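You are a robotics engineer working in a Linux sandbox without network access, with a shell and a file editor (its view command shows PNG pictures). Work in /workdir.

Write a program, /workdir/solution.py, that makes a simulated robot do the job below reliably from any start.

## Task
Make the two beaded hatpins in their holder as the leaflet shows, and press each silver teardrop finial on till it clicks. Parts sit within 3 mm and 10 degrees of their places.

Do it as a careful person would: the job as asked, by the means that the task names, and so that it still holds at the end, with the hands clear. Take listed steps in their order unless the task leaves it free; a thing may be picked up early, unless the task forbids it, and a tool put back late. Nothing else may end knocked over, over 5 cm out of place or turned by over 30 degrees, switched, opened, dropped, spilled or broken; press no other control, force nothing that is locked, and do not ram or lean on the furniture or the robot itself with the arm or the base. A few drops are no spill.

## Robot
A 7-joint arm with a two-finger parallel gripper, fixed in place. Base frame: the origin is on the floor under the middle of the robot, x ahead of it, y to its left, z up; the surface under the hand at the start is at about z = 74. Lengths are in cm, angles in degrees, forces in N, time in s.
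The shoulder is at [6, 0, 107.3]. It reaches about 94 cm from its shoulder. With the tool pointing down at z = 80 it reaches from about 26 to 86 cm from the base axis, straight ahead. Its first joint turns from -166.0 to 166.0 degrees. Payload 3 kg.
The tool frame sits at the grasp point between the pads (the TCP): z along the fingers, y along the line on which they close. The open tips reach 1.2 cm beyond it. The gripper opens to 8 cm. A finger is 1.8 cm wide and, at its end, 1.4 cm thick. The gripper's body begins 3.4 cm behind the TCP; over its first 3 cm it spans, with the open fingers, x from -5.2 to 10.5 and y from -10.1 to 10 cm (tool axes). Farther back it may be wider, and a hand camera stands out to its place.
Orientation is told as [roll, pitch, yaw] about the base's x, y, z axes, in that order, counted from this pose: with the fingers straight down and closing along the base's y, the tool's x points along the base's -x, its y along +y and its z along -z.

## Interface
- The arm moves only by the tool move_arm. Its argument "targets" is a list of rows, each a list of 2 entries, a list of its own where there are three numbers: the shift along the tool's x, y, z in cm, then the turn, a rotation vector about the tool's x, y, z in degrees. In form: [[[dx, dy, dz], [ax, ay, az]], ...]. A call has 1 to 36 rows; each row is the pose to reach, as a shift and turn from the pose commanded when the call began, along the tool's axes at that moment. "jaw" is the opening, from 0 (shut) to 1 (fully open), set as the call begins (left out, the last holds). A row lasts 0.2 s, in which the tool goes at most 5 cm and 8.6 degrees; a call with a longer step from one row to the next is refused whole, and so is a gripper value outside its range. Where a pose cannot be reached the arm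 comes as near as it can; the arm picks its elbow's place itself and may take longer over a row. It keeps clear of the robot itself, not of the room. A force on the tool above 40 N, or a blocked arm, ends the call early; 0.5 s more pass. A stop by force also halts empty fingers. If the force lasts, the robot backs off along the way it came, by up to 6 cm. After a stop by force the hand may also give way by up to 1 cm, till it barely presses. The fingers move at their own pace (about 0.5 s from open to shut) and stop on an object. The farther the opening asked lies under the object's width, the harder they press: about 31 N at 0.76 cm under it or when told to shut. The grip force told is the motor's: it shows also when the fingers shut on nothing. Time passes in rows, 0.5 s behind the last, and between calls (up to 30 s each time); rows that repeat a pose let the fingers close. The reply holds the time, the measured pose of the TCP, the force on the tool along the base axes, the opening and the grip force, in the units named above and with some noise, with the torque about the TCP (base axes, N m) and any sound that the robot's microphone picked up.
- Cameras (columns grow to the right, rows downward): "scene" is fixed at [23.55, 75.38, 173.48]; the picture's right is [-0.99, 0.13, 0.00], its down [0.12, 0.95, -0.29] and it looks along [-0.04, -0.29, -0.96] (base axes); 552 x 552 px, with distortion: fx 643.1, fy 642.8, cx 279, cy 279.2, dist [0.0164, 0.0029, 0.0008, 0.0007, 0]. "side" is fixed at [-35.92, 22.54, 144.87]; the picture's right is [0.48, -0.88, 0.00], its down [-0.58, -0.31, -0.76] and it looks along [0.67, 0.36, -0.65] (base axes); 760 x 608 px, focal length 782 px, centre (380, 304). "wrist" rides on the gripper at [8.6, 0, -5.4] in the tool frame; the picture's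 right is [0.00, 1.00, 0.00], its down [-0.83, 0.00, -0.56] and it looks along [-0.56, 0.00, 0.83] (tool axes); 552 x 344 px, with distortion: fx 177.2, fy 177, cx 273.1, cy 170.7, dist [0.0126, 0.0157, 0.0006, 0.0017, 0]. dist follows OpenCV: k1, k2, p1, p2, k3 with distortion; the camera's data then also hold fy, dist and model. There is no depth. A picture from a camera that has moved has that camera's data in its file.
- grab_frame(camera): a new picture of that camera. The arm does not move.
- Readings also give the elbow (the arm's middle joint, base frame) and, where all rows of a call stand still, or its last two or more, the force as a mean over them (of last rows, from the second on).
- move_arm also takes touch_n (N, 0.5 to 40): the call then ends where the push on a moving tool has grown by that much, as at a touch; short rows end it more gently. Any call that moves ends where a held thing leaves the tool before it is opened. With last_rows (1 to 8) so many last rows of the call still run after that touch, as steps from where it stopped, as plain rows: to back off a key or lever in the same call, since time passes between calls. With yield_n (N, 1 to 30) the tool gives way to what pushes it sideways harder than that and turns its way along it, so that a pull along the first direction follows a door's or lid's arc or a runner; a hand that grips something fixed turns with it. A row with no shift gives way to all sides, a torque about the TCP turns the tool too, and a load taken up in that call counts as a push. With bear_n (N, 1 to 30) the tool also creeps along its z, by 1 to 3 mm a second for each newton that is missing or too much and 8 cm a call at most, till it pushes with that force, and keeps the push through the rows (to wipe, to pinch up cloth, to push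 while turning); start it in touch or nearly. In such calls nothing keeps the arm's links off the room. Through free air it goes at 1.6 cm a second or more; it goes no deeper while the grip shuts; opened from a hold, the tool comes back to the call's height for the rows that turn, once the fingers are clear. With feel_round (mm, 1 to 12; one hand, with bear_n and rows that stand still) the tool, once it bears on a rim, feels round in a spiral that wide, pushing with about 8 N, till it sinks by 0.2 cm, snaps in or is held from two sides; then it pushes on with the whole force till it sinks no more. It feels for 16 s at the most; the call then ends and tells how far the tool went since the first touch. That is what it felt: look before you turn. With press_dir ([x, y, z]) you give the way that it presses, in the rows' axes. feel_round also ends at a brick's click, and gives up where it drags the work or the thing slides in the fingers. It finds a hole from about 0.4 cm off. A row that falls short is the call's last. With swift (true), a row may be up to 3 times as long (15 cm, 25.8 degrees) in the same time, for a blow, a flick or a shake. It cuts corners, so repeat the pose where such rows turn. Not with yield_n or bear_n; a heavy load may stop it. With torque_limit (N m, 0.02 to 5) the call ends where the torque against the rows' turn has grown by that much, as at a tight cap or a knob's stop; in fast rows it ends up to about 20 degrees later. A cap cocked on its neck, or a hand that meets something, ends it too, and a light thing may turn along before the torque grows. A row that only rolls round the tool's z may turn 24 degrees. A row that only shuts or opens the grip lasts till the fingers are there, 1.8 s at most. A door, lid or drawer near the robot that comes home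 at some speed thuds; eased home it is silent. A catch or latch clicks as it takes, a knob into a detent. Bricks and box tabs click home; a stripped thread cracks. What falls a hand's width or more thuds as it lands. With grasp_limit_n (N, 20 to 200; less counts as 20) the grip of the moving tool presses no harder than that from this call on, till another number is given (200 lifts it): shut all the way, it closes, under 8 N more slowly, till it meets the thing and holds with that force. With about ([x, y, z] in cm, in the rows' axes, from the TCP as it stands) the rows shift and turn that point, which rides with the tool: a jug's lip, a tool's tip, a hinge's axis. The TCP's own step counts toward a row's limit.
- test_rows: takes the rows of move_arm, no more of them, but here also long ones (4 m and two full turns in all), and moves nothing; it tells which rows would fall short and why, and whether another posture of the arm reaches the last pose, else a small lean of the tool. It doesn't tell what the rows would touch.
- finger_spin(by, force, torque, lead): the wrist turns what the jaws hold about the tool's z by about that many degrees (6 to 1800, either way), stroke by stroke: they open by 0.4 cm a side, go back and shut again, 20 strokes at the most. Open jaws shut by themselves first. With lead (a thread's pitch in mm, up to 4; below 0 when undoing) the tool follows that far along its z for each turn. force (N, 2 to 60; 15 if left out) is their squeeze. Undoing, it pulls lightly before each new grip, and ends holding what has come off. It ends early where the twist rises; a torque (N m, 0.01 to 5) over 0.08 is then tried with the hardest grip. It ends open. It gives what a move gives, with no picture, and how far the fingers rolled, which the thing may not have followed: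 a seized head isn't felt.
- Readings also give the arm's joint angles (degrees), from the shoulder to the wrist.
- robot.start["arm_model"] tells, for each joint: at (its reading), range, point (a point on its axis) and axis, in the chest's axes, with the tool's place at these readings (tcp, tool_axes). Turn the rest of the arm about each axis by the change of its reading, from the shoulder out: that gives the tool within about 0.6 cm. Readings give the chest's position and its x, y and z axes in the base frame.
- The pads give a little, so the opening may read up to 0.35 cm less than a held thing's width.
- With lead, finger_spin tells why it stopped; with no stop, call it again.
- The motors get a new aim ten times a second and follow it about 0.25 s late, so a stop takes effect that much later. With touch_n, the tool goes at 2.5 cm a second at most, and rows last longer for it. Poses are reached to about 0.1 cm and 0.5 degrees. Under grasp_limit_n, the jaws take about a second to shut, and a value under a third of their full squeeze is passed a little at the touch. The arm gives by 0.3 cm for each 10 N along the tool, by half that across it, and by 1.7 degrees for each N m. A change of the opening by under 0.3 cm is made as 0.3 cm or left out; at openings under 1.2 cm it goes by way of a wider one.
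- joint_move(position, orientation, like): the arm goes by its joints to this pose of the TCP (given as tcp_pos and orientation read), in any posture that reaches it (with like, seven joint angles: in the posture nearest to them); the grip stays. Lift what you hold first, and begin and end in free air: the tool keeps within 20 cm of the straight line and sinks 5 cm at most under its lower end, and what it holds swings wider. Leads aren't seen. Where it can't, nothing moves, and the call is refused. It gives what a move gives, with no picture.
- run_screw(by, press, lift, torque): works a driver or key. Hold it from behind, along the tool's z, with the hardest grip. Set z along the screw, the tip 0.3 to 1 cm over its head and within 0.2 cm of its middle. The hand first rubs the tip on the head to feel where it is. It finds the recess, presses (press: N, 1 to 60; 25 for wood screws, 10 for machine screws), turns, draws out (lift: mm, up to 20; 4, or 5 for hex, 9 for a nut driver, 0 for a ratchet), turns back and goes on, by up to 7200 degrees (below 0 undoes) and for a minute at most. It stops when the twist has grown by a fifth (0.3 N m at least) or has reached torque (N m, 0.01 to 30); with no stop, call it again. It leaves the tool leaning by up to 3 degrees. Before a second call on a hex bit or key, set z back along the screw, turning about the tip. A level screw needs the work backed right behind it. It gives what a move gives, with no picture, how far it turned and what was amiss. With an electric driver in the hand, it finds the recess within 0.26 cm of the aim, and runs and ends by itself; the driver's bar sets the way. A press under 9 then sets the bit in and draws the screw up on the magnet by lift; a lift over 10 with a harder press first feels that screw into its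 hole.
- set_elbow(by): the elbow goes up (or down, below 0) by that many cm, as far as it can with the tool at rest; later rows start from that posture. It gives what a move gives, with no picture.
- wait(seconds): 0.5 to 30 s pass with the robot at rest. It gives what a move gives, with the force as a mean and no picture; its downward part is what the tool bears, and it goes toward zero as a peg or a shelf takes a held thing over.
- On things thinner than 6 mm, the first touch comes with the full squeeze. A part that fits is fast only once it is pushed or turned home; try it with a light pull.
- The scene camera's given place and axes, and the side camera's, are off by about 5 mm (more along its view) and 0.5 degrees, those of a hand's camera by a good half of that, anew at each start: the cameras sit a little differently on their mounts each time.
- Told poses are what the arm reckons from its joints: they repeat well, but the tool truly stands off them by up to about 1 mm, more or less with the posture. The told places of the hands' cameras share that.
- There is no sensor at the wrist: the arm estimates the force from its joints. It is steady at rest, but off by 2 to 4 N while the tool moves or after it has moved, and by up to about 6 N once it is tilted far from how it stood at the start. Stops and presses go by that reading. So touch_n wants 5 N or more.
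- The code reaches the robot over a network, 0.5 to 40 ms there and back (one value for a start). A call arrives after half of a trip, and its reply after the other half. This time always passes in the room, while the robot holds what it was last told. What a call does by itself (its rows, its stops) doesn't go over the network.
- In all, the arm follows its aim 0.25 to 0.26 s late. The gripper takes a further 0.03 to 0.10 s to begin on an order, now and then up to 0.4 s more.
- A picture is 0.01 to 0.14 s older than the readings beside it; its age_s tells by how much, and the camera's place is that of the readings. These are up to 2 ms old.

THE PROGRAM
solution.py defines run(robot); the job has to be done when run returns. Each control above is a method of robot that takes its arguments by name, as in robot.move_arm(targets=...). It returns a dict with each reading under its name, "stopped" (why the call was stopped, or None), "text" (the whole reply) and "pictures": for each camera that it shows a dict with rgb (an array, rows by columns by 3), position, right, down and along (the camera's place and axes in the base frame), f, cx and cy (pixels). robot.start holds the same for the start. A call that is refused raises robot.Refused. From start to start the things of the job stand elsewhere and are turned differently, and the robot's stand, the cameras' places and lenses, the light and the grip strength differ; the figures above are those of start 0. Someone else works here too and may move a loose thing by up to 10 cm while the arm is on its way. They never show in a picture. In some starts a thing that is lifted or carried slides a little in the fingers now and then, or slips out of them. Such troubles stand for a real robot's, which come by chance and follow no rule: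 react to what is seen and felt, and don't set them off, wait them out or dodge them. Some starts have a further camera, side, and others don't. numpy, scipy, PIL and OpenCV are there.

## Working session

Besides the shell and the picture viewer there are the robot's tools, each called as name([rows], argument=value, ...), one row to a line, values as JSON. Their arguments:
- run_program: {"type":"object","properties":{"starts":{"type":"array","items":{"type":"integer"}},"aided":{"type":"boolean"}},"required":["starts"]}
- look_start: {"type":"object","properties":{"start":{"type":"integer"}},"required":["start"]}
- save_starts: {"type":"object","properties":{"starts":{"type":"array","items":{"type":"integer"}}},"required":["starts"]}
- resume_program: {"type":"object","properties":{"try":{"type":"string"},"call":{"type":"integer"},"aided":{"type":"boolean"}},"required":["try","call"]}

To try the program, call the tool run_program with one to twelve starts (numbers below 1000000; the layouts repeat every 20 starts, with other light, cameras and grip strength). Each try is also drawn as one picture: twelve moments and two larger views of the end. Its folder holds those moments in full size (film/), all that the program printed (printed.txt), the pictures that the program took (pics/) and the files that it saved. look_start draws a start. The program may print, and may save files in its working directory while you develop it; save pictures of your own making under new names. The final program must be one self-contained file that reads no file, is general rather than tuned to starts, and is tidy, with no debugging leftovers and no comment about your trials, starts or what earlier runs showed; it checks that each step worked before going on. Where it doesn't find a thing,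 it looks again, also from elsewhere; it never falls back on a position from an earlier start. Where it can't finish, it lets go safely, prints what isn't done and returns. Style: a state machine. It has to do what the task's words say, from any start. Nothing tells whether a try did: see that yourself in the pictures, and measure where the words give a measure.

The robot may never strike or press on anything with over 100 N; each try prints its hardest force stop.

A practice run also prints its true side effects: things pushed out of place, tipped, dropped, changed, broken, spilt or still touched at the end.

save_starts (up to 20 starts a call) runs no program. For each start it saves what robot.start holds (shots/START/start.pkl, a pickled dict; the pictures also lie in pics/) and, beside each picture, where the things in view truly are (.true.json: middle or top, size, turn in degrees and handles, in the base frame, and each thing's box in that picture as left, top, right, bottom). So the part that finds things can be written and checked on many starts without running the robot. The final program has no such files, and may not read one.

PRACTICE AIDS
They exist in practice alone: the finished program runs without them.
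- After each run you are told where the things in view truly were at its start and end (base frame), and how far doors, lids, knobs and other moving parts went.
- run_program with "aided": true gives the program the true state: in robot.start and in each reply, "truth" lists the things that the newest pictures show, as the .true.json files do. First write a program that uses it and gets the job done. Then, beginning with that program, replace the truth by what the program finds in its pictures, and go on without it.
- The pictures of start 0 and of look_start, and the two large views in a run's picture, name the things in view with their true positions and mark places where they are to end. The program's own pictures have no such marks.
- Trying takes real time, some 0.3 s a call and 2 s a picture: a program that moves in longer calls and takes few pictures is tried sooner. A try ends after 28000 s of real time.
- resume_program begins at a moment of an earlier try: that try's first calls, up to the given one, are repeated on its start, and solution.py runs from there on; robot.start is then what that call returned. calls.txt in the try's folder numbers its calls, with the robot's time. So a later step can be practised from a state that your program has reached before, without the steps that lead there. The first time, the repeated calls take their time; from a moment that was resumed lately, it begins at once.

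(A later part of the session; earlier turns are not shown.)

run_program(starts=[27,21,22,23,25,26,28,32], aided=true)

```text
start 27: the program ran to its end; ended at 756 s after 438 calls; force stops 0; side effects: none; picture: runs/016_start27/film.png
truly, at the start (base frame, cm): hatpin middle [44.7, 68.5, 80.8], turned 82.0 degrees; fluted bead middle [12.4, 78.1, 74.4], turned 28.0 degrees; faceted bead middle [26.0, 76.7, 75.0], turned -11.0 degrees; glass pearl middle [30.5, 57.3, 74.7], turned 54.0 degrees; barrel bead middle [22.0, 78.1, 74.8], turned 32.0 degrees; hatpin middle [50.2, 67.7, 80.8], turned 82.0 degrees; barrel bead middle [17.2, 78.6, 74.8], turned -160.0 degrees; fluted bead middle [-0.7, 72.3, 74.4], turned -32.0 degrees; faceted bead middle [2.0, 78.6, 75.0], turned 146.0 degrees; glass pearl middle [34.1, 51.6, 74.7], turned -156.0 degrees; teardrop finial middle [49.4, 76.9, 74.6], turned -6.0 degrees; teardrop finial middle [48.1, 73.3, 74.6], turned 101.0 degrees
truly, at the end (base frame, cm): hatpin middle [17.8, 62.0, 74.4], turned 0.0 degrees; fluted bead middle [12.4, 78.1, 74.4], turned 28.0 degrees; faceted bead middle [25.5, 51.4, 75.0], turned 178.0 degrees; glass pearl middle [30.5, 57.3, 74.7], turned 54.0 degrees; barrel bead middle [22.0, 78.1, 74.8], turned 32.0 degrees; hatpin middle [25.9, 68.5, 81.4], turned 90.0 degrees; barrel bead middle [17.2, 78.6, 74.8], turned -160.0 degrees; fluted bead middle [-0.7, 72.3, 74.4], turned -32.0 degrees; faceted bead middle [2.0, 78.6, 75.0], turned 146.0 degrees; glass pearl middle [34.1, 51.6, 74.7], turned -156.0 degrees; teardrop finial middle [49.4, 76.9, 74.6], turned -6.0 degrees; teardrop finial middle [48.1, 73.3, 74.6], turned 101.0 degrees; pin board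 middle [46.8, 64.8, 75.8], turned -8.0 degrees; hatpin holder middle [29.5, 68.5, 76.8], turned 0.0 degrees; hatpin leaflet middle [30.8, 91.4, 87.3], turned -1.0 degrees
(dropped hatpin at [-8. -0. 17.] )
Trouble: the part slipped out of the fingers.
Trouble: the fingers cannot get at the hatpin.
Trouble: the fingers cannot get at the hatpin.
Trouble: the hatpin has gone from its place.
Trouble: the hatpin has gone from its place.
Trouble: the fingers cannot get at the hatpin.
Trouble: the fingers cannot get at the hatpin.
Trouble: the fingers cannot get at the hatpin.
Trouble: no hatpin is to be seen.
Trouble: the fingers cannot get at the hatpin.
Trouble: the fingers cannot get at the hatpin.
Trouble: the fingers cannot get at the hatpin.
Trouble: the fingers cannot get at the hatpin.
Not done: hatpin of the right hatpin, gold fluted bead of the left hatpin, teal barrel bead of the right hatpin, red faceted bead of the left hatpin, gold fluted bead of the right hatpin, glass pearl of the left hatpin, purple faceted bead of the right hatpin, black barrel bead of the left hatpin, glass pearl of the right hatpin, silver finial of the left hatpin, silver finial of the right hatpin
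cpu 240 pics 169

start 21: the program ran to its end; ended at 1368 s after 808 calls; force stops 1, the hardest at 40 N; side effects: none; picture: runs/016_start21/film.png
truly, at the start (base frame, cm): hatpin middle [47.3, 57.6, 80.8], turned 99.0 degrees; fluted bead middle [28.6, 41.5, 74.4], turned -2.0 degrees; faceted bead middle [3.2, 70.8, 75.0], turned 65.0 degrees; glass pearl middle [23.8, 37.0, 74.7], turned -114.0 degrees; barrel bead middle [24.8, 62.1, 74.8], turned -67.0 degrees; hatpin middle [52.8, 58.5, 80.8], turned 99.0 degrees; barrel bead middle [35.9, 35.8, 74.8], turned 141.0 degrees; fluted bead middle [15.7, 37.3, 74.4], turned -177.0 degrees; faceted bead middle [41.6, 41.0, 75.0], turned -37.0 degrees; glass pearl middle [30.7, 61.9, 74.7], turned -136.0 degrees; teardrop finial middle [52.6, 48.0, 75.4], turned -173.0 degrees; teardrop finial middle [41.0, 59.5, 74.6], turned 14.0 degrees; acorn nut middle [-3.7, 45.2, 75.7], turned 90.0 degrees; acorn nut middle [-7.3, 48.3, 75.7], turned 90.0 degrees; spare green bead middle [4.5, 51.5, 75.8], turned 90.0 degrees; bluebell charm middle [-5.5, 54.7, 75.4], turned 0.0 degrees
truly, at the end (base frame, cm): hatpin middle [25.8, 53.6, 81.4], turned -19.0 degrees; fluted bead middle [33.0, 53.8, 82.5], turned 31.0 degrees; faceted bead middle [25.9, 53.6, 82.4], turned -101.0 degrees; glass pearl middle [33.1, 53.8, 85.7], turned -88.0 degrees; barrel bead middle [25.8, 53.6, 85.6], turned -47.0 degrees; hatpin middle [33.1, 53.7, 81.4], turned 85.0 degrees; barrel bead middle [33.0, 53.7, 81.3], turned -138.0 degrees; fluted bead middle [25.8, 53.6, 80.9], turned -84.0 degrees; faceted bead middle [33.1, 53.7, 84.0], turned 3.0 degrees; glass pearl middle [25.8, 53.7, 84.1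], turned -104.0 degrees; teardrop finial middle [33.1, 53.7, 87.4], turned -65.0 degrees; teardrop finial middle [25.8, 53.6, 87.4], turned 147.0 degrees; hatpin holder middle [29.5, 53.7, 76.8], turned 0.0 degrees; pin board middle [50.7, 54.6, 75.8], turned 9.0 degrees; hatpin leaflet middle [29.6, 75.9, 87.3], turned 0.0 degrees; bead board middle [9.5, 52.0, 74.6], turned 0.0 degrees
(dropped glass pearl at [ 18. -17.  12.] )
Trouble: the part slipped out of the fingers.
(dropped hatpin at [ 0.  0. 18.] )
Trouble: the part slipped out of the fingers.
Trouble: the fingers did not close on the hatpin.
Trouble: the hatpin has gone from its place.
(dropped gold fluted bead at [-8.  0. 17.] )
Trouble: the part slipped out of the fingers.
(dropped gold fluted bead at [ 0.  0. 18.] )
Trouble: the part slipped out of the fingers.
Trouble: no silver finial is to be seen.
Both hatpins are made, and both finials have clicked.
cpu 151 pics 193

start 22: the program ran to its end; ended at 527 s after 336 calls; force stops 0; side effects: none; picture: runs/016_start22/film.png
truly, at the start (base frame, cm): hatpin middle [38.9, 69.7, 80.8], turned 90.0 degrees; fluted bead middle [-8.5, 46.3, 74.4], turned 8.0 degrees; faceted bead middle [19.7, 48.5, 75.0], turned -118.0 degrees; glass pearl middle [-1.3, 66.9, 75.5], turned -6.0 degrees; barrel bead middle [6.9, 74.3, 74.8], turned -56.0 degrees; hatpin middle [44.5, 69.7, 80.8], turned 90.0 degrees; barrel bead middle [10.8, 57.0, 74.8], turned -90.0 degrees; fluted bead middle [15.8, 72.2, 74.4], turned -14.0 degrees; faceted bead middle [18.2, 54.5, 75.0], turned 29.0 degrees; glass pearl middle [5.0, 68.3, 75.5], turned -86.0 degrees; teardrop finial middle [27.9, 43.6, 74.6], turned -6.0 degrees; teardrop finial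 middle [37.8, 53.0, 74.6], turned 31.0 degrees; hatpin holder middle [19.5, 63.5, 76.8], turned 0.0 degrees
truly, at the end (base frame, cm): hatpin middle [14.7, 62.9, 81.4], turned 89.0 degrees; fluted bead middle [-8.5, 46.3, 74.4], turned 8.0 degrees; faceted bead middle [19.7, 48.5, 75.0], turned -118.0 degrees; glass pearl middle [-1.3, 66.9, 75.5], turned -6.0 degrees; barrel bead middle [6.9, 74.3, 74.8], turned -56.0 degrees; hatpin middle [36.6, 62.7, 75.1], turned 98.0 degrees; barrel bead middle [10.8, 57.0, 74.8], turned -90.0 degrees; fluted bead middle [11.6, 46.5, 74.4], turned -14.0 degrees; faceted bead middle [18.2, 54.5, 75.0], turned 29.0 degrees; glass pearl middle [5.0, 68.3, 75.5], turned -86.0 degrees; teardrop finial middle [27.9, 43.6, 74.6], turned -6.0 degrees; teardrop finial middle [37.8, 53.0, 74.6], turned 31.0 degrees; hatpin holder middle [18.3, 63.0, 76.8], turned 3.0 degrees; bead board middle [-0.5, 62.0, 74.6], turned 0.0 degrees; spare green bead middle [-5.5, 61.5, 75.8], turned 90.0 degrees; hatpin leaflet middle [14.4, 86.9, 87.3], turned 0.0 degrees
(dropped gold fluted bead at [-4.  9.  9.] )
Trouble: the part slipped out of the fingers.
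(dropped hatpin at [-4. -0. 16.] )
Trouble: the part slipped out of the fingers.
Trouble: the hatpin has gone from its place.
Trouble: the hatpin does not go into its place.
Trouble: the hatpin does not go into its place.
Trouble: the hatpin has gone from its place.
Trouble: the pin board was not found.
Trouble: the hatpin has gone from its place.
Trouble: the hand met something on its way down.
Not done: hatpin of the left hatpin, hatpin of the right hatpin, gold fluted bead of the left hatpin, teal barrel bead of the right hatpin, red faceted bead of the left hatpin, gold fluted bead of the right hatpin, glass pearl of the left hatpin, purple faceted bead of the right hatpin, black barrel bead of the left hatpin, glass pearl of the right hatpin, silver finial of the left hatpin, silver finial of the right hatpin
cpu 92 pics 92

start 23: the program ran to its end; ended at 770 s after 546 calls; force stops 0; side effects: none; picture: runs/016_start23/film.png
truly, at the start (base frame, cm): hatpin middle [37.7, 64.2, 80.8], turned 86.0 degrees; fluted bead middle [13.4, 59.2, 74.4], turned 151.0 degrees; faceted bead middle [17.9, 59.9, 75.0], turned 25.0 degrees; glass pearl middle [27.8, 76.4, 74.7], turned 76.0 degrees; barrel bead middle [-8.2, 71.6, 74.8], turned 92.0 degrees; hatpin middle [43.3, 63.8, 80.8], turned 86.0 degrees; barrel bead middle [18.6, 55.2, 74.8], turned -22.0 degrees; fluted bead middle [-1.6, 61.7, 75.2], turned -51.0 degrees; faceted bead middle [4.9, 71.2, 75.0], turned -47.0 degrees; glass pearl middle [20.5, 51.6, 74.7], turned -157.0 degrees; teardrop finial middle [40.1, 72.0, 74.6], turned 5.0 degrees; teardrop finial middle [33.8, 72.0, 74.6], turned 74.0 degrees
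truly, at the end (base frame, cm): hatpin middle [15.9, 68.6, 81.4], turned 127.0 degrees; fluted bead middle [19.1, 68.3, 80.0], turned 160.0 degrees; faceted bead middle [15.9, 68.6, 82.4], turned 35.0 degrees; glass pearl middle [27.8, 76.4, 74.7], turned 76.0 degrees; barrel bead middle [-8.2, 71.6, 74.8], turned 92.0 degrees; hatpin middle [23.1, 68.5, 81.4], turned 96.0 degrees; barrel bead middle [23.1, 68.5, 81.3], turned -14.0 degrees; fluted bead middle [15.9, 68.5, 80.9], turned -115.0 degrees; faceted bead middle [4.9, 71.2, 75.0], turned -47.0 degrees; glass pearl middle [20.5, 51.6, 74.7], turned -157.0 degrees; teardrop finial middle [40.1, 72.0, 74.6], turned 5.0 degrees; teardrop finial middle [39.5, 78.0, 74.6], turned 141.0 degrees; pin board middle [40.1, 60.5, 75.8], turned -4.0 degrees; hatpin holder middle [19.5, 68.5, 76.8], turned 0.0 degrees; hatpin leaflet middle [25.3, 91.8, 87.3], turned 0.0 degrees
(dropped hatpin at [18. -4. 18.] )
Trouble: the part slipped out of the fingers.
Trouble: the part slipped out of the fingers.
(dropped gold fluted bead at [-0. -0. 17.] )
Trouble: the part slipped out of the fingers.
Trouble: the fingers met something beside the gold fluted bead.
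Trouble: no gold fluted bead is to be seen.
Trouble: no gold fluted bead is to be seen.
Trouble: the robot refused a move (it found no way there; nothing moved).
Trouble: no gold fluted bead is to be seen.
Trouble: the gold fluted bead has gone from its place.
Trouble: no gold fluted bead is to be seen.
Trouble: no gold fluted bead is to be seen.
Not done: gold fluted bead of the right hatpin, glass pearl of the left hatpin, purple faceted bead of the right hatpin, black barrel bead of the left hatpin, glass pearl of the right hatpin, silver finial of the left hatpin, silver finial of the right hatpin
cpu 125 pics 151

start 25: the program ran to its end; ended at 732 s after 468 calls; force stops 0; side effects: none; picture: runs/016_start25/film.png
truly, at the start (base frame, cm): hatpin middle [52.0, 18.7, 80.8], turned 58.0 degrees; fluted bead middle [21.7, 50.4, 74.4], turned 104.0 degrees; faceted bead middle [49.7, 44.5, 75.0], turned -134.0 degrees; glass pearl middle [36.1, 48.0, 75.5], turned 112.0 degrees; barrel bead middle [36.3, 35.6, 74.8], turned 70.0 degrees; hatpin middle [56.8, 15.8, 80.8], turned 58.0 degrees; barrel bead middle [30.0, 34.2, 74.8], turned 95.0 degrees; fluted bead middle [38.3, 19.0, 74.4], turned 0.0 degrees; faceted bead middle [41.6, 55.9, 75.0], turned 144.0 degrees; glass pearl middle [18.0, 35.7, 74.7], turned 21.0 degrees; teardrop finial middle [61.5, 10.3, 74.6], turned 157.0 degrees; teardrop finial middle [54.5, 20.1, 75.4], turned 168.0 degrees; pin board middle [52.7, 14.3, 75.8], turned -32.0 degrees; hatpin holder middle [48.1, 34.6, 76.8], turned -45.0 degrees
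truly, at the end (base frame, cm): hatpin middle [45.6, 37.2, 81.4], turned 82.0 degrees; fluted bead middle [48.3, 34.3, 80.0], turned 24.0 degrees; faceted bead middle [45.5, 37.1, 82.4], turned -118.0 degrees; glass pearl middle [36.1, 48.0, 75.5], turned 112.0 degrees; barrel bead middle [36.3, 35.6, 74.8], turned 70.0 degrees; hatpin middle [50.6, 32.1, 81.4], turned 51.0 degrees; barrel bead middle [50.7, 32.0, 81.3], turned 92.0 degrees; fluted bead middle [45.6, 37.1, 80.9], turned 17.0 degrees; faceted bead middle [41.6, 55.9, 75.0], turned 144.0 degrees; glass pearl middle [18.0, 35.7, 74.7], turned 21.0 degrees; teardrop finial middle [61.5, 10.3, 74.6], turned 157.0 degrees; teardrop finial middle [54.4, 20.2, 75.4], turned -122.0 degrees; pin board middle [52.6, 14.7, 75.8], turned -33.0 degrees; hatpin holder middle [48.1, 34.6, 76.8], turned -45.0 degrees; hatpin leaflet middle [69.6, 43.4, 87.3], turned -44.0 degrees
(dropped hatpin at [14. -8. 18.] )
Trouble: the part slipped out of the fingers.
(dropped gold fluted bead at [ 0. -1. 18.] )
Trouble: the part slipped out of the fingers.
Trouble: no gold fluted bead is to be seen.
Trouble: no gold fluted bead is to be seen.
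Trouble: no gold fluted bead is to be seen.
Trouble: no gold fluted bead is to be seen.
Trouble: no gold fluted bead is to be seen.
Trouble: no gold fluted bead is to be seen.
Trouble: no gold fluted bead is to be seen.
Trouble: no gold fluted bead is to be seen.
Trouble: no gold fluted bead is to be seen.
Not done: gold fluted bead of the right hatpin, glass pearl of the left hatpin, purple faceted bead of the right hatpin, black barrel bead of the left hatpin, glass pearl of the right hatpin, silver finial of the left hatpin, silver finial of the right hatpin
cpu 104 pics 150

start 26: the program ran to its end; ended at 682 s after 442 calls; force stops 1, the hardest at 42 N; side effects: none; picture: runs/016_start26/film.png
truly, at the start (base frame, cm): hatpin middle [42.9, 63.5, 80.8], turned 89.0 degrees; fluted bead middle [19.9, 67.3, 74.4], turned -14.0 degrees; faceted bead middle [12.7, 42.6, 75.0], turned -160.0 degrees; glass pearl middle [46.4, 41.9, 74.7], turned -124.0 degrees; barrel bead middle [-0.5, 53.4, 74.8], turned 64.0 degrees; hatpin middle [48.5, 63.4, 80.8], turned 89.0 degrees; barrel bead middle [28.2, 48.9, 74.8], turned 67.0 degrees; fluted bead middle [35.3, 66.6, 74.4], turned -168.0 degrees; faceted bead middle [6.2, 45.3, 75.0], turned 74.0 degrees; glass pearl middle [29.8, 42.1, 74.7], turned 143.0 degrees; teardrop finial middle [33.9, 44.3, 74.6], turned 35.0 degrees; teardrop finial middle [61.1, 48.4, 74.6], turned -52.0 degrees; hatpin holder middle [29.5, 58.5, 76.8], turned 0.0 degrees; pin board middle [45.8, 60.0, 75.8], turned -1.0 degrees; bead board middle [9.5, 57.0, 74.6], turned 0.0 degrees; hatpin leaflet middle [32.3, 80.5, 87.3], turned 0.0 degrees
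truly, at the end (base frame, cm): hatpin middle [18.8, 58.0, 81.4], turned -170.0 degrees; fluted bead middle [16.8, 67.5, 74.4], turned -67.0 degrees; faceted bead middle [12.7, 42.6, 75.0], turned -160.0 degrees; glass pearl middle [46.4, 41.9, 74.7], turned -124.0 degrees; barrel bead middle [-2.1, 53.3, 74.8], turned 73.0 degrees; hatpin middle [48.4, 63.5, 80.8], turned 77.0 degrees; barrel bead middle [28.2, 48.9, 74.8], turned 67.0 degrees; fluted bead middle [35.7, 68.5, 74.4], turned -177.0 degrees; faceted bead middle [6.2, 45.3, 75.0], turned 74.0 degrees; glass pearl middle [29.8, 42.1, 74.7], turned 143.0 degrees; teardrop finial middle [33.9, 44.3, 74.6], turned 35.0 degrees; teardrop finial middle [61.1, 48.4, 74.6], turned -52.0 degrees; bluebell charm middle [-6.8, 66.2, 75.4], turned 2.0 degrees; bluebell charm middle [-6.5, 59.6, 75.4], turned 2.0 degrees; spare green bead middle [0.7, 55.3, 75.8], turned 100.0 degrees; acorn board middle [-6.4, 55.9, 74.4], turned 3.0 degrees
(dropped hatpin at [-4.  0. 16.] )
Trouble: the part slipped out of the fingers.
Trouble: the hatpin has gone from its place.
Trouble: the hatpin does not go into its place.
Trouble: the hatpin does not go into its place.
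Trouble: the hatpin does not go into its place.
Trouble: the hatpin does not go into its place.
Trouble: the hatpin had to be put down again.
Trouble: the hand met something on its way down.
Trouble: the fingers cannot get at the hatpin.
Not done: hatpin of the left hatpin, hatpin of the right hatpin, gold fluted bead of the left hatpin, teal barrel bead of the right hatpin, red faceted bead of the left hatpin, gold fluted bead of the right hatpin, glass pearl of the left hatpin, purple faceted bead of the right hatpin, black barrel bead of the left hatpin, glass pearl of the right hatpin, silver finial of the left hatpin, silver finial of the right hatpin
cpu 96 pics 110

start 28: the program ran to its end; ended at 660 s after 434 calls; force stops 0; side effects: none; picture: runs/016_start28/film.png
truly, at the start (base frame, cm): hatpin middle [44.8, 69.1, 80.8], turned 72.0 degrees; fluted bead middle [0.5, 56.3, 75.2], turned -74.0 degrees; faceted bead middle [-2.7, 80.1, 75.0], turned -66.0 degrees; glass pearl middle [16.0, 44.4, 74.7], turned 154.0 degrees; barrel bead middle [10.4, 73.1, 74.8], turned 73.0 degrees; hatpin middle [50.2, 67.4, 80.8], turned 72.0 degrees; barrel bead middle [21.8, 70.3, 74.8], turned 124.0 degrees; fluted bead middle [-5.1, 66.0, 74.4], turned 117.0 degrees; faceted bead middle [2.5, 50.5, 75.0], turned 65.0 degrees; glass pearl middle [17.2, 49.8, 74.7], turned 167.0 degrees; teardrop finial middle [16.0, 74.0, 74.6], turned 82.0 degrees; teardrop finial middle [22.6, 44.4, 74.6], turned 49.0 degrees; hatpin holder middle [24.5, 63.5, 76.8], turned 0.0 degrees; bead board middle [4.5, 62.0, 74.6], turned 0.0 degrees; acorn nut middle [-8.7, 49.0, 75.7], turned 90.0 degrees; spare green bead middle [-0.5, 61.5, 75.8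], turned 90.0 degrees
truly, at the end (base frame, cm): hatpin middle [17.6, 64.7, 81.4], turned 108.0 degrees; fluted bead middle [0.5, 56.3, 75.2], turned -74.0 degrees; faceted bead middle [-2.7, 80.1, 75.0], turned -66.0 degrees; glass pearl middle [16.0, 44.4, 74.7], turned 154.0 degrees; barrel bead middle [10.4, 73.1, 74.8], turned 73.0 degrees; hatpin middle [50.2, 67.1, 80.8], turned 31.0 degrees; barrel bead middle [30.5, 48.0, 74.8], turned 75.0 degrees; fluted bead middle [-5.1, 66.0, 74.4], turned 117.0 degrees; faceted bead middle [2.5, 50.5, 75.0], turned 65.0 degrees; glass pearl middle [17.2, 49.8, 74.7], turned 167.0 degrees; teardrop finial middle [16.0, 74.0, 74.6], turned 82.0 degrees; teardrop finial middle [22.6, 44.4, 74.6], turned 49.0 degrees; pin board middle [46.4, 64.4, 75.8], turned -19.0 degrees; hatpin holder middle [21.1, 64.3, 76.8], turned -6.0 degrees; hatpin leaflet middle [24.8, 86.7, 87.3], turned 1.0 degrees
(dropped hatpin at [-4. -0. 16.] )
Trouble: the part slipped out of the fingers.
Trouble: the hatpin has gone from its place.
Trouble: the hatpin does not go into its place.
Trouble: the hatpin does not go into its place.
Trouble: the hatpin does not go into its place.
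Trouble: the hatpin does not go into its place.
Trouble: the hatpin had to be put down again.
Trouble: the hatpin does not go into its place.
Trouble: the hatpin had to be put down again.
Not done: hatpin of the left hatpin, hatpin of the right hatpin, gold fluted bead of the left hatpin, teal barrel bead of the right hatpin, red faceted bead of the left hatpin, gold fluted bead of the right hatpin, glass pearl of the left hatpin, purple faceted bead of the right hatpin, black barrel bead of the left hatpin, glass pearl of the right hatpin, silver finial of the left hatpin, silver finial of the right hatpin
cpu 64 pics 93

start 32: the program ran to its end; ended at 1719 s after 1067 calls; force stops 0; side effects: none; picture: runs/016_start32/film.png
truly, at the start (base frame, cm): hatpin middle [39.4, 62.3, 80.8], turned 97.0 degrees; fluted bead middle [7.0, 70.1, 75.2], turned 124.0 degrees; faceted bead middle [-1.0, 74.8, 75.0], turned -96.0 degrees; glass pearl middle [14.0, 44.0, 74.7], turned 66.0 degrees; barrel bead middle [19.7, 42.9, 74.8], turned 79.0 degrees; hatpin middle [44.9, 63.0, 80.8], turned 97.0 degrees; barrel bead middle [13.9, 53.8, 74.8], turned -105.0 degrees; fluted bead middle [-4.1, 48.9, 74.4], turned 62.0 degrees; faceted bead middle [18.5, 46.5, 75.0], turned 92.0 degrees; glass pearl middle [28.2, 54.7, 74.7], turned 179.0 degrees; teardrop finial middle [30.6, 69.6, 74.6], turned -38.0 degrees; teardrop finial middle [17.6, 51.6, 74.6], turned -176.0 degrees; acorn nut middle [-8.7, 49.0, 75.7], turned 90.0 degrees; acorn nut middle [-12.3, 52.1, 75.7], turned 90.0 degrees; acorn nut middle [-8.7, 55.2, 75.7], turned 90.0 degrees; acorn nut middle [-12.3, 58.3, 75.7], turned 90.0 degrees
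truly, at the end (base frame, cm): hatpin middle [3.5, 63.5, 75.6], turned 31.0 degrees; fluted bead middle [28.1, 63.6, 82.5], turned 129.0 degrees; faceted bead middle [2.7, 64.4, 75.8], turned -147.0 degrees; glass pearl middle [18.5, 62.4, 80.3], turned -47.0 degrees; barrel bead middle [19.7, 42.9, 74.8], turned 79.0 degrees; hatpin middle [28.1, 63.5, 81.4], turned 132.0 degrees; barrel bead middle [28.1, 63.5, 81.3], turned 98.0 degrees; fluted bead middle [3.7, 63.2, 75.5], turned -142.0 degrees; faceted bead middle [18.5, 46.5, 75.0], turned 92.0 degrees; glass pearl middle [20.2, 64.7, 80.4], turned 30.0 degrees; teardrop finial middle [26.4, 46.6, 74.6], turned 172.0 degrees; teardrop finial middle [14.2, 51.3, 74.6], turned 159.0 degrees; hatpin holder middle [24.5, 63.5, 76.8], turned 0.0 degrees; bead board middle [3.5, 62.1, 74.6], turned -3.0 degrees; spare green bead middle [-1.6, 61.9, 75.8], turned 89.0 degrees; hatpin leaflet middle [33.7, 83.1, 87.3], turned -3.0 degrees
(dropped hatpin at [-8.  0. 17.] )
Trouble: the part slipped out of the fingers.
Trouble: the hatpin has gone from its place.
Trouble: the hatpin does not go into its place.
Trouble: the hatpin does not go into its place.
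Trouble: the hatpin does not go into its place.
Trouble: the hatpin had to be put down again.
(dropped glass pearl at [-6. -1. 15.] )
Trouble: the part slipped out of the fingers.
Trouble: the glass pearl is not in its place on the left hatpin.
(dropped glass pearl at [-21.  -1.  22.] )
Trouble: the part slipped out of the fingers.
(dropped glass pearl at [-12.   1.  18.] )
Trouble: the part slipped out of the fingers.
Trouble: the glass pearl is not in its place on the left hatpin.
Trouble: the glass pearl is not in its place on the left hatpin.
Trouble: the glass pearl is not in its place on the left hatpin.
Trouble: the glass pearl is not in its place on the left hatpin.
Trouble: the glass pearl is not in its place on the left hatpin.
Not done: glass pearl of the left hatpin, purple faceted bead of the right hatpin, black barrel bead of the left hatpin, glass pearl of the right hatpin, silver finial of the left hatpin, silver finial of the right hatpin
cpu 188 pics 263
```

```bash
cd /workdir; ls; wc -l src/*.py; cat solution.py; cat devrun.py; cat build.sh
```

```text
__pycache__
an.py
build.sh
dev.py
devrun.py
dump.py
fix0.npy
hatpin.py
holders.py
mont.py
pics
runs
shots
solution.py
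solution_dev.py
src
src_v3
st.py
start0
t1.py
t10.py
t11.py
t12.py
t13.py
t14.py
t2.py
t3.py
t4.py
t5.py
t6.py
t7.py
t8.py
t9.py
truth.py
v
vlib.py
xlib.py
   181 src/a_head.py
    77 src/b_view.py
    39 src/c_holder.py
   164 src/d_space.py
   336 src/e_arm.py
   267 src/f_fit.py
   116 src/g_chart.py
   124 src/h_kit.py
   237 src/i_plan.py
   224 src/x_scout.py
   299 src/y_job.py
  2064 total
import sys
sys.path.insert(0,'/workdir')
import devrun
def run(robot): devrun.run(robot,devrun.dropper)
"""Runs hatpin.Job with a recorder and notes what each state knew."""
import sys,traceback,time,copy,importlib.util,os,shutil
import numpy as np, dev
import hatpin as H
STATES='find_holder calibrate survey clear choose_part pick_up aim put_in verify press put_down make_room recover final_check finish give_up'.split()
def run(robot,prepare=None):
    r=dev.Rec(robot); j=H.Job(r); ev=[]; t0=time.process_time(); shutil.copy('/workdir/hatpin.py','hatpin_used.py')
    def wrap(name):
        f=getattr(j,name)
        def g():
            e=dict(state=name,n0=r.n,kind=j.kind.name if j.steps else None,stack=j.stack.name if j.steps else None,t=time.process_time()-t0); ev.append(e); r.tag=len(ev)-1
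            try: return f()
            except H.Trouble as x: e['trouble']=str(x); raise
            finally:
                d=lambda o:None if o is None else {k:(d(v) if hasattr(v,'__dataclass_fields__') else copy.copy(v)) for k,v in vars(o).items() if k!='ratings'}
                e.update(n1=r.n,part=d(j.part),grasp=d(j.grasp),held=d(j.held),entry=d(j.entry),direct=j.direct,measured=d(getattr(j,'measured',None)),pins=[d(s.pin) for s in j.stacks],socks=[s.socket.copy() for s in j.stacks],
                    parts=[(p.kind.name,round(p.rating,2),p.fit.centre.copy()) for p in j.scout.parts],cloth=j.scout.cloth)
        setattr(j,name,g)
    for n in STATES:
        if hasattr(j,n): wrap(n)
    if prepare: prepare(j,r)
    try: j.run()
    except Exception: traceback.print_exc(file=sys.stdout)
    r.extra=dict(mount=j.arm.mount,sockets=j.scout.sockets,ev=ev); r.save()
    print('cpu',round(time.process_time()-t0),'pics',len(r.pics))
def dropper(j,r):
    """Practice only: lets the held part fall now and then, to exercise the recovery."""
    rng=np.random.default_rng(int(abs(np.sum(r.start['tcp_pos'])*1000+r.start['pictures']['wrist']['f']*1e4)))
    left={'pin':1,'other':3}; call=j.arm.call; S=[[[0,0,0],[0,0,0]]]
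    def faulty(control,**kw):
        out=call(control,**kw)
        if j.arm.holding and j.arm.pose.position[2]>78 and 'touch_n' not in kw:
            k='pin' if j.part.kind is H.HATPIN else 'other'
            if left[k] and rng.random()<(0.3 if k=='pin' else 0.05):
                left[k]-=1; print('(dropped',j.part.kind.name,'at',j.scout.holder.local(j.arm.pose.position).round(),')')
                r.move_arm(targets=S*3,jaw=(j.arm.opening+.8)/8); return call(r.move_arm,targets=S*3,jaw=0.)
        return out
    j.arm.call=faulty
#!/bin/bash
cd /workdir; cat src/[a-z]_*.py > hatpin.py
```

```bash
cd /workdir; cat src/a_head.py src/b_view.py src/c_holder.py src/d_space.py
```

```text
"""Make two beaded hatpins in their holder and press their finials home.

The wrist camera is calibrated on the holder's sockets and surveys the table.  Each part is then measured by
fitting its outline to several pictures, gripped in a pose that a height map shows to be free, measured again in
the hand and put in its place.  A state machine (class Job) runs the steps and checks each of them.

Lengths are in cm, angles in degrees, forces in N; places are in the robot's base frame.
"""
import copy
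import warnings
from contextlib import suppress
from dataclasses import dataclass, replace
from functools import cached_property, lru_cache
from itertools import islice, product

import cv2
import numpy as np
from scipy import ndimage
from scipy.optimize import least_squares
from scipy.spatial.transform import Rotation

UP = np.array([0.0, 0.0, 1.0])
NOMINAL_TABLE = 74.0

# The kit.
HOLDER_BASE = (7.8, 4.1, 1.2)           # half length, half width, height
HOLDER_BLOCK = (6.0, 2.2, 5.6)
SOCKET_OFFSET = 3.6
SOCKET_RADIUS = 0.75
BOARD_HEIGHT = 0.8
BEAD_BOARD = (7.5, 8.5)                 # half sizes
PIN_BOARD = (6.5, 7.5)
PIN_BLOCK = (5.0, 1.5, 3.6)
PIN_BLOCK_OFFSET = 3.45
PIN_SPACING = 5.6
PEG_HEIGHT, PEG_RADIUS = 1.3, 0.2
PEG_ROWS = (-5.0, 0.0, 5.0), (-6.0, -0.5, 5.0)
LEAFLET_HALF_WIDTH, LEAFLET_LENGTH, LEAFLET_LEAN = 21.3, 30.0, 29.0
WALL_BEHIND_LEAFLET = 17.0
CLUTTER_HEIGHT = 3.0
TALLEST_PART = 12.8
PIN_RADIUS = 0.12
PIN_FOOT, PIN_TIP = -4.28, 7.02         # from the middle of the collar
COLLAR_TOP = 0.37
COLLAR_SEATED = 0.48                    # middle of the collar over the socket
COLLAR_STORED = 5.48                    # middle of the collar over the table, in the pin board
FINIAL_LOOSE = 0.55                     # how far a finial goes onto the tip before it is pressed

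# The hand, in the tool's axes.
FINGER_TIP, FINGER_HALF_WIDTH, FINGER_THICKNESS = 1.2, 0.9, 1.4
PALM = -3.4
WIDE_OPEN = 8.0
EMPTY = 0.07                            # the opening of shut fingers that hold nothing
VIEWING_OPENING = 7.0                   # leaves the camera a clear view between the fingers

# The arm.
JOINT_MARGIN = 2.5
MOST_RANGE = 0.93                       # share of a joint's range that a planned pose may use
EASY_STRETCH, FULL_STRETCH = 66.6, 71.3     # from shoulder to wrist
ARM_LIFT = np.array([0, -10, 0, 4, 0, 0, 0.0])      # of the joints, raises the hand in any posture
LINK_RADIUS = 7.5
TRAVEL_GAP = 1.8
FREE_AIR_TOUCH = 9.0
LIGHT_TOUCH = 6.0
HARDEST_PRESS = 33.0
STAND_STILL = [[[0, 0, 0], [0, 0, 0]]]


class Trouble(Exception):
    """A step did not work; the state machine decides how to go on."""


class NoWay(Trouble):
    """The arm cannot get to a pose."""


# ---------------------------------------------------------------------------------------------- geometry

def unit(v):
    v = np.asarray(v, float)
    return v / np.maximum(np.linalg.norm(v, axis=-1, keepdims=True), 1e-12)


def heading(angle):
    return np.array([np.cos(np.radians(angle)), np.sin(np.radians(angle)), 0.0])


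def bearing(v):
    return float(np.degrees(np.arctan2(v[1], v[0])))


def wrapped(angle, period=360):
    return (angle + period / 2) % period - period / 2


def angle_between(a, b):
    return np.degrees(np.arccos(np.clip(unit(a) @ unit(b), -1, 1)))


def turn(axis, angle):
    """The rotation about a coordinate axis (0, 1 or 2)."""
    c, s = np.cos(np.radians(angle)), np.sin(np.radians(angle))
    i, j = (axis + 1) % 3, (axis + 2) % 3
    matrix = np.eye(3)
    matrix[i, i], matrix[i, j], matrix[j, i], matrix[j, j] = c, -s, s, c
    return matrix


FINGERS_DOWN = np.diag([-1.0, 1.0, -1.0])


def attitude(yaw, tilt=0.0, roll=0.0):
    """The tool's axes.  The camera looks along `yaw`; a positive tilt raises it, leaning the hand away from it."""
    return turn(2, yaw) @ FINGERS_DOWN @ turn(1, tilt) @ turn(0, roll)


def tilt_of(up):
    """The tilt at which a direction in the tool's axes points upward."""
    return np.degrees(np.arctan2(up[..., 0], -up[..., 2]))


def cross_axes(axis):
    """Two unit vectors at right angles to an axis and to each other."""
    first = unit(np.cross(axis, np.where(np.abs(axis[..., 2:]) < 0.9, UP, [0.0, 1.0, 0.0])))
    return first, np.cross(axis, first)


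def lattice(*ranges):
    return np.stack(np.meshgrid(*ranges, indexing="ij"), -1).reshape(-1, len(ranges))


def span(half, step):
    count = int(round(half / step))
    return np.arange(-count, count + 1) * step


@dataclass
class Frame:
    """A place on the table with a direction."""
    origin: np.ndarray
    yaw: float

    def at(self, along, across, up=0.0):
        return self.origin + np.stack(np.broadcast_arrays(along, across, up), -1) @ turn(2, self.yaw).T

    def local(self, points):
        return (points - self.origin) @ turn(2, self.yaw)

    def covers(self, points, half, margin=0.0):
        return np.all(np.abs(self.local(points)[..., :2]) < np.add(half[:2], margin), -1)


@dataclass
class Pose:
    """A place and the axes of the tool, with the joint angles for it once they are planned."""
    position: np.ndarray
    axes: np.ndarray
    joints: np.ndarray = None

    def world(self, points):
        return self.position + points @ self.axes.T

    def local(self, points):
        return (points - self.position) @ self.axes

    def orientation(self):
        """Roll, pitch and yaw; with the fingers level, any of the triples that mean the same."""
        with warnings.catch_warnings():
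            warnings.simplefilter("ignore")
            return Rotation.from_matrix(self.axes @ FINGERS_DOWN).as_euler("xyz", degrees=True).tolist()

    def shifted(self, shift):
        return Pose(self.position + shift, self.axes, self.joints)

    def raised(self, height):
        return self.shifted(UP * height)


def stacked(poses):
    return np.array([pose.position for pose in poses]), np.array([pose.axes for pose in poses])


# ---------------------------------------------------------------------------------------------- pictures

EDGE_CONTRAST = 0.1


class View:
    """One picture with its camera.  `mount` corrects the told place (3 values) and axes (a rotation vector)."""

    def __init__(self, picture, mount=np.zeros(6)):
        self.picture = picture
        told = np.array([picture["right"], picture["down"], picture["along"]], float).T
        self.told_axes = Rotation.from_matrix(told).as_matrix()
        self.eye, self.axes = None, None
        self.correct(mount)
        self.focal = np.array([picture["f"], picture.get("fy", picture["f"])])
        self.middle = np.array([picture["cx"], picture["cy"]])
        self.dist = np.asarray(picture.get("dist", np.zeros(5)), float)
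        self.hidden = np.zeros(picture["rgb"].shape[:2], np.float32)
        self.tool = self.space = None
        self.tensors = {}

    def correct(self, mount):
        self.eye = np.asarray(self.picture["position"], float) + self.told_axes @ mount[:3]
        self.axes = self.told_axes @ Rotation.from_rotvec(mount[3:]).as_matrix()

    def from_tool(self):
        """The same picture, placed in the tool's axes."""
        view = copy.copy(self)
        view.eye, view.axes, view.space = self.tool.local(self.eye), self.tool.axes.T @ self.axes, None
        return view

    def project(self, points):
        """Pixels of points; those behind the camera or far off its axis land outside the picture."""
        local = (points - self.eye) @ self.axes
        depth = np.maximum(local[..., 2], 1e-3)
        x, y = np.clip(local[..., 0] / depth, -3, 3), np.clip(local[..., 1] / depth, -3, 3)
        k1, k2, p1, p2, k3 = self.dist
        r2 = x * x + y * y
        gain = 1 + r2 * (k1 + r2 * (k2 + r2 * k3))
        bent = np.stack([x * gain + 2 * p1 * x * y + p2 * (r2 + 2 * x * x),
                         y * gain + 2 * p2 * x * y + p1 * (r2 + 2 * y * y)], -1)
        return bent * self.focal + self.middle

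    @staticmethod
    def read(image, pixels, outside=0.0):
        """Interpolated values of an image at an array of pixels."""
        flat = pixels.reshape(-1, 2).astype(np.float32)
        count = len(flat)
        rows = np.resize(flat, (count // 1024 + 1, 1024, 2))
        values = cv2.remap(image, rows, None, cv2.INTER_LINEAR, borderValue=(outside,) * 4)
        return values.reshape((-1,) + image.shape[2:])[:count].reshape(pixels.shape[:-1] + image.shape[2:])

    @cached_property
    def log(self):
        return np.log(self.picture["rgb"].astype(np.float32) + 12)

    def colour(self, points):
        return self.read(self.log, self.project(points))

    def sees(self, points):
        """Which points are in the picture and hidden neither by the hand nor by a fixture."""
        seen = self.read(self.hidden, self.project(points), outside=1.0) < 0.01
        return seen & ~self.space.blocks(self.eye, points) if self.space else seen

    def edges(self, pixels, courses, blur):
        """How clear an edge runs through each pixel on the given course, from 0 to 1."""
        if blur not in self.tensors:
            tone = np.log(self.picture["rgb"].astype(np.float32) + 25)
            fine = cv2.GaussianBlur(cv2.resize(tone, None, fx=2, fy=2, interpolation=cv2.INTER_CUBIC), (0, 0), 2 * blur)
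            gx, gy = (cv2.Scharr(fine, -1, *order, scale=(0.5 + blur) / 16) for order in ((1, 0), (0, 1)))
            self.tensors[blur] = np.stack([(gx * gx).mean(-1), (gx * gy).mean(-1), (gy * gy).mean(-1)], -1)
        xx, xy, yy = np.moveaxis(self.read(self.tensors[blur], 2 * pixels + 0.5), -1, 0)
        dx, dy = np.moveaxis(courses.astype(np.float32), -1, 0)
        along = np.maximum(xx * dx * dx + 2 * xy * dx * dy + yy * dy * dy, 0)
        across = np.maximum(np.sqrt(np.maximum(xx + yy - along, 0)) - np.sqrt(along), 0)
        return across / (across + EDGE_CONTRAST)

def disc_kernel(inner, outer, cell):
    offsets = span(outer + cell, cell)
    radius = np.hypot(*np.meshgrid(offsets, offsets))
    kernel = np.clip((outer - radius) / cell + 0.5, 0, 1) - (np.clip((inner - radius) / cell + 0.5, 0, 1) if inner else 0)
    return (kernel / kernel.sum()).astype(np.float32)


def local_peaks(score, size, least, most):
    """Rows and columns of the highest local maxima."""
    peaks = np.argwhere((score == ndimage.maximum_filter(score, size)) & (score > least))
    return peaks[np.argsort(-score[tuple(peaks.T)])][:most]


def find_sockets(view, table=NOMINAL_TABLE):
    """Pairs of brass rings on dark wood, best first: (score, the two places)."""
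    cell, height = 0.2, table + HOLDER_BLOCK[2]
    xs, ys = np.arange(-40, 95, cell), np.arange(-95, 95, cell)
    points = np.stack(np.broadcast_arrays(xs[None, :], ys[:, None], height), -1)
    colour = view.colour(points)
    seen = cv2.erode(view.sees(points).astype(np.uint8), np.ones((17, 17), np.uint8))
    ring, around = (cv2.filter2D(colour, -1, disc_kernel(*radii, cell)) for radii in ((0.3, 0.7), (1.0, 1.6)))
    rise = ring - around
    wooden = around[..., 0] - around[..., 2]
    score = np.minimum(rise[..., 1], 2 * (rise[..., 1] - rise[..., 2])) * seen * (wooden > 0.03)
    peaks = local_peaks(score, 9, 0.08, 40)
    pairs = []
    for i, first in enumerate(peaks):
        for second in peaks[:i]:
            places = points[tuple(first)], points[tuple(second)]
            if abs(np.linalg.norm(places[0] - places[1]) - 2 * SOCKET_OFFSET) > 0.55:
                continue
            top = Frame(np.mean(places, 0), bearing(places[0] - places[1]))
            wood = view.colour(top.at(*lattice([-5.2, -2, -1, 0, 1, 2, 5.2], [-1.4, 0, 1.4]).T))
            odd = np.abs(wood - np.median(wood, 0)).mean()
            if np.median(wood[:, 0] - wood[:, 1]) > 0.05:
                pairs.append((min(score[tuple(first)], score[tuple(second)]) - odd, np.array(places)))
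    return sorted((pair for pair in pairs if pair[0] > 0.03), key=lambda pair: -pair[0])



# ---------------------------------------------------------------------------------------------- free space

def corner_gap(aside, above):
    return np.where((aside > 0) & (above > 0), np.hypot(aside, above), np.maximum(aside, above))


@dataclass
class Column:
    """An upright box with rounded corners; `top` is a height in the base frame."""
    frame: Frame
    half: tuple
    top: float
    radius: float = 0.0

    def aside(self, points):
        beyond = np.abs(self.frame.local(points)[..., :2]) - self.half[:2]
        return np.linalg.norm(np.maximum(beyond, 0), axis=-1) + np.minimum(beyond.max(-1), 0) - self.radius

    def gap(self, points):
        return corner_gap(self.aside(points), points[..., 2] - self.top)

    def blocks(self, eye, points):
        """Which points it hides from an eye."""
        start, ends = self.frame.local(eye), self.frame.local(points)
        high = np.append(np.add(self.half[:2], self.radius), self.top - self.frame.origin[2])
        low = np.append(-high[:2], -1e3)
        first, second = ((side - start) / (ends - start + 1e-9) for side in (low, high))
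        enter, leave = np.minimum(first, second).max(-1), np.maximum(first, second).min(-1)
        return (enter < leave) & (leave > 0) & ((1 - enter) * np.linalg.norm(ends - start, axis=-1) > 0.4)


@dataclass
class Spire(Column):
    """A round column that narrows to `tip_radius` above its `shoulder`."""
    shoulder: float = 0.0
    tip_radius: float = 0.0

    def gap(self, points):
        aside = self.aside(points)
        return np.minimum(corner_gap(aside, points[..., 2] - self.shoulder),
                          corner_gap(aside + self.radius - self.tip_radius, points[..., 2] - self.top))


@dataclass
class Leaflet:
    """The leaflet, leaning back from its bottom edge, and the wall behind it."""
    frame: Frame
    half_width: float
    top: float = np.inf

    def gap(self, points):
        along, across, up = np.moveaxis(self.frame.local(points), -1, 0)
        sine, cosine = np.sin(np.radians(LEAFLET_LEAN)), np.cos(np.radians(LEAFLET_LEAN))
        face = np.maximum(up * sine - across * cosine, up - LEAFLET_LENGTH * cosine)
        return np.minimum(corner_gap(np.abs(along) - self.half_width, face), WALL_BEHIND_LEAFLET - across)


@dataclass
class Pegs:
    """The pegs of the bead board."""
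    frame: Frame
    top: float

    def gap(self, points):
        local = self.frame.local(points)
        aside = np.hypot(*(np.abs(local[..., k:k + 1] - row).min(-1) for k, row in enumerate(PEG_ROWS)))
        return corner_gap(aside - PEG_RADIUS, points[..., 2] - self.top)


class Clutter:
    """Cells of a chart that hold something other than the kit."""

    def __init__(self, chart, mask, top):
        self.chart, self.top = chart, top
        self.distance = (ndimage.distance_transform_edt(~mask) * chart.cell).astype(np.float32)

    def aside(self, points):
        return View.read(self.distance, self.chart.pixels(points)) - self.chart.cell / 2

    def gap(self, points):
        return corner_gap(self.aside(points), points[..., 2] - self.top)


class Workspace:
    """What stands on the table: fixtures under their names, loose parts under themselves.

    Nothing overhangs, so the way straight up from a free pose is free as well.
    """

    def __init__(self):
        self.table = NOMINAL_TABLE
        self.floor = NOMINAL_TABLE + TALLEST_PART
        self.things = {}

    def gap(self, points, ignore=(), far=3.0):
        """How far each point is from the nearest thing, up to `far`."""
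        flat = points.reshape(-1, 3)
        gap = np.full(len(flat), float(far)) if "floor" in ignore else np.minimum(flat[:, 2] - self.floor, far)
        lowest, middle = flat[:, 2].min(), flat.mean(0)
        reach = np.hypot(*(flat - middle)[:, :2].T).max() + far
        for name, thing in self.things.items():
            if name in ignore or lowest >= thing.top + far or (isinstance(thing, Column) and thing.aside(middle) > reach):
                continue
            low = flat[:, 2] < thing.top + far
            gap[low] = np.minimum(gap[low], thing.gap(flat[low]))
        return gap.reshape(points.shape[:-1])

    def fixtures(self):
        return [thing for name, thing in self.things.items() if isinstance(name, str) and isinstance(thing, Column)]

    def loose(self):
        return [name for name in self.things if not isinstance(name, str)]

    def blocks(self, eye, points):
        """Which points the holder, the pin block or a hatpin hides from an eye; a hatpin does not hide itself."""
        hidden = np.zeros(points.shape[:-1], bool)
        for thing in self.fixtures():
            if thing.top > self.table + 1:
                hidden |= thing.blocks(eye, points) & (not thing.radius or thing.aside(points) > 0.4)
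        return hidden

    def in_sight(self, eyes, target):
        """From which eyes the way to a place is open."""
        blocked = [thing.blocks(eyes, target) for thing in self.fixtures() if thing.aside(target) > 0]
        return ~np.any(blocked + [np.zeros(len(eyes), bool)], 0)

    def support(self, points):
        """The height of what a part would lie on."""
        height = np.full(points.shape[:-1], self.table)
        for thing in self.fixtures():
            if thing.top < self.table + 2:
                height = np.where(thing.aside(points) < 0, np.maximum(height, thing.top), height)
        return height


def box_points(x, y, z, step):
    """Points on the faces of a box that spans the three given ranges."""
    points = lattice(*(np.linspace(low, high, int(np.ceil(abs(high - low) / step)) + 1) for low, high in (x, y, z)))
    return points[np.any((points == points.min(0)) | (points == points.max(0)), 1)]


def finger_boxes(opening):
    """The two fingertips, then the two thicker roots."""
    inner = opening / 2
    tips = [((-FINGER_HALF_WIDTH, FINGER_HALF_WIDTH), (side * inner, side * (inner + FINGER_THICKNESS)),
             (-0.8, FINGER_TIP)) for side in (-1, 1)]
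    return tips + [((-1.1, 1.1), (side * inner, side * (inner + 2.8)), (PALM, -0.8)) for side in (-1, 1)]


@lru_cache(maxsize=None)
def finger_points(opening):
    return np.vstack([box_points(*box, step=0.5 if box[2][1] > 0 else 0.9) for box in finger_boxes(opening)])


HAND_BODY = np.vstack([
    box_points((-2.2, 2.2), (-10.2, 10.2), (-9.0, PALM), 1.15),
    box_points((-2.6, 2.6), (-10.2, 10.2), (-15.5, -9.0), 2.2),
    box_points((-5.2, -2.2), (-2.0, 2.0), (-9.0, -5.0), 1.0),
    box_points((7.4, 10.6), (-1.4, 1.4), (-8.2, -4.5), 1.1),
    box_points((3.0, 6.6), (-1.0, 1.0), (-10.2, -6.6), 1.2),
    [radius * heading(angle) + depth * UP for angle in range(0, 360, 15)
     for radius, depth in ((3.3, -9.5), (4.5, -9.5), (4.5, -11), (4.5, -12.5), (4.5, -14), (4.8, -16))]])
```

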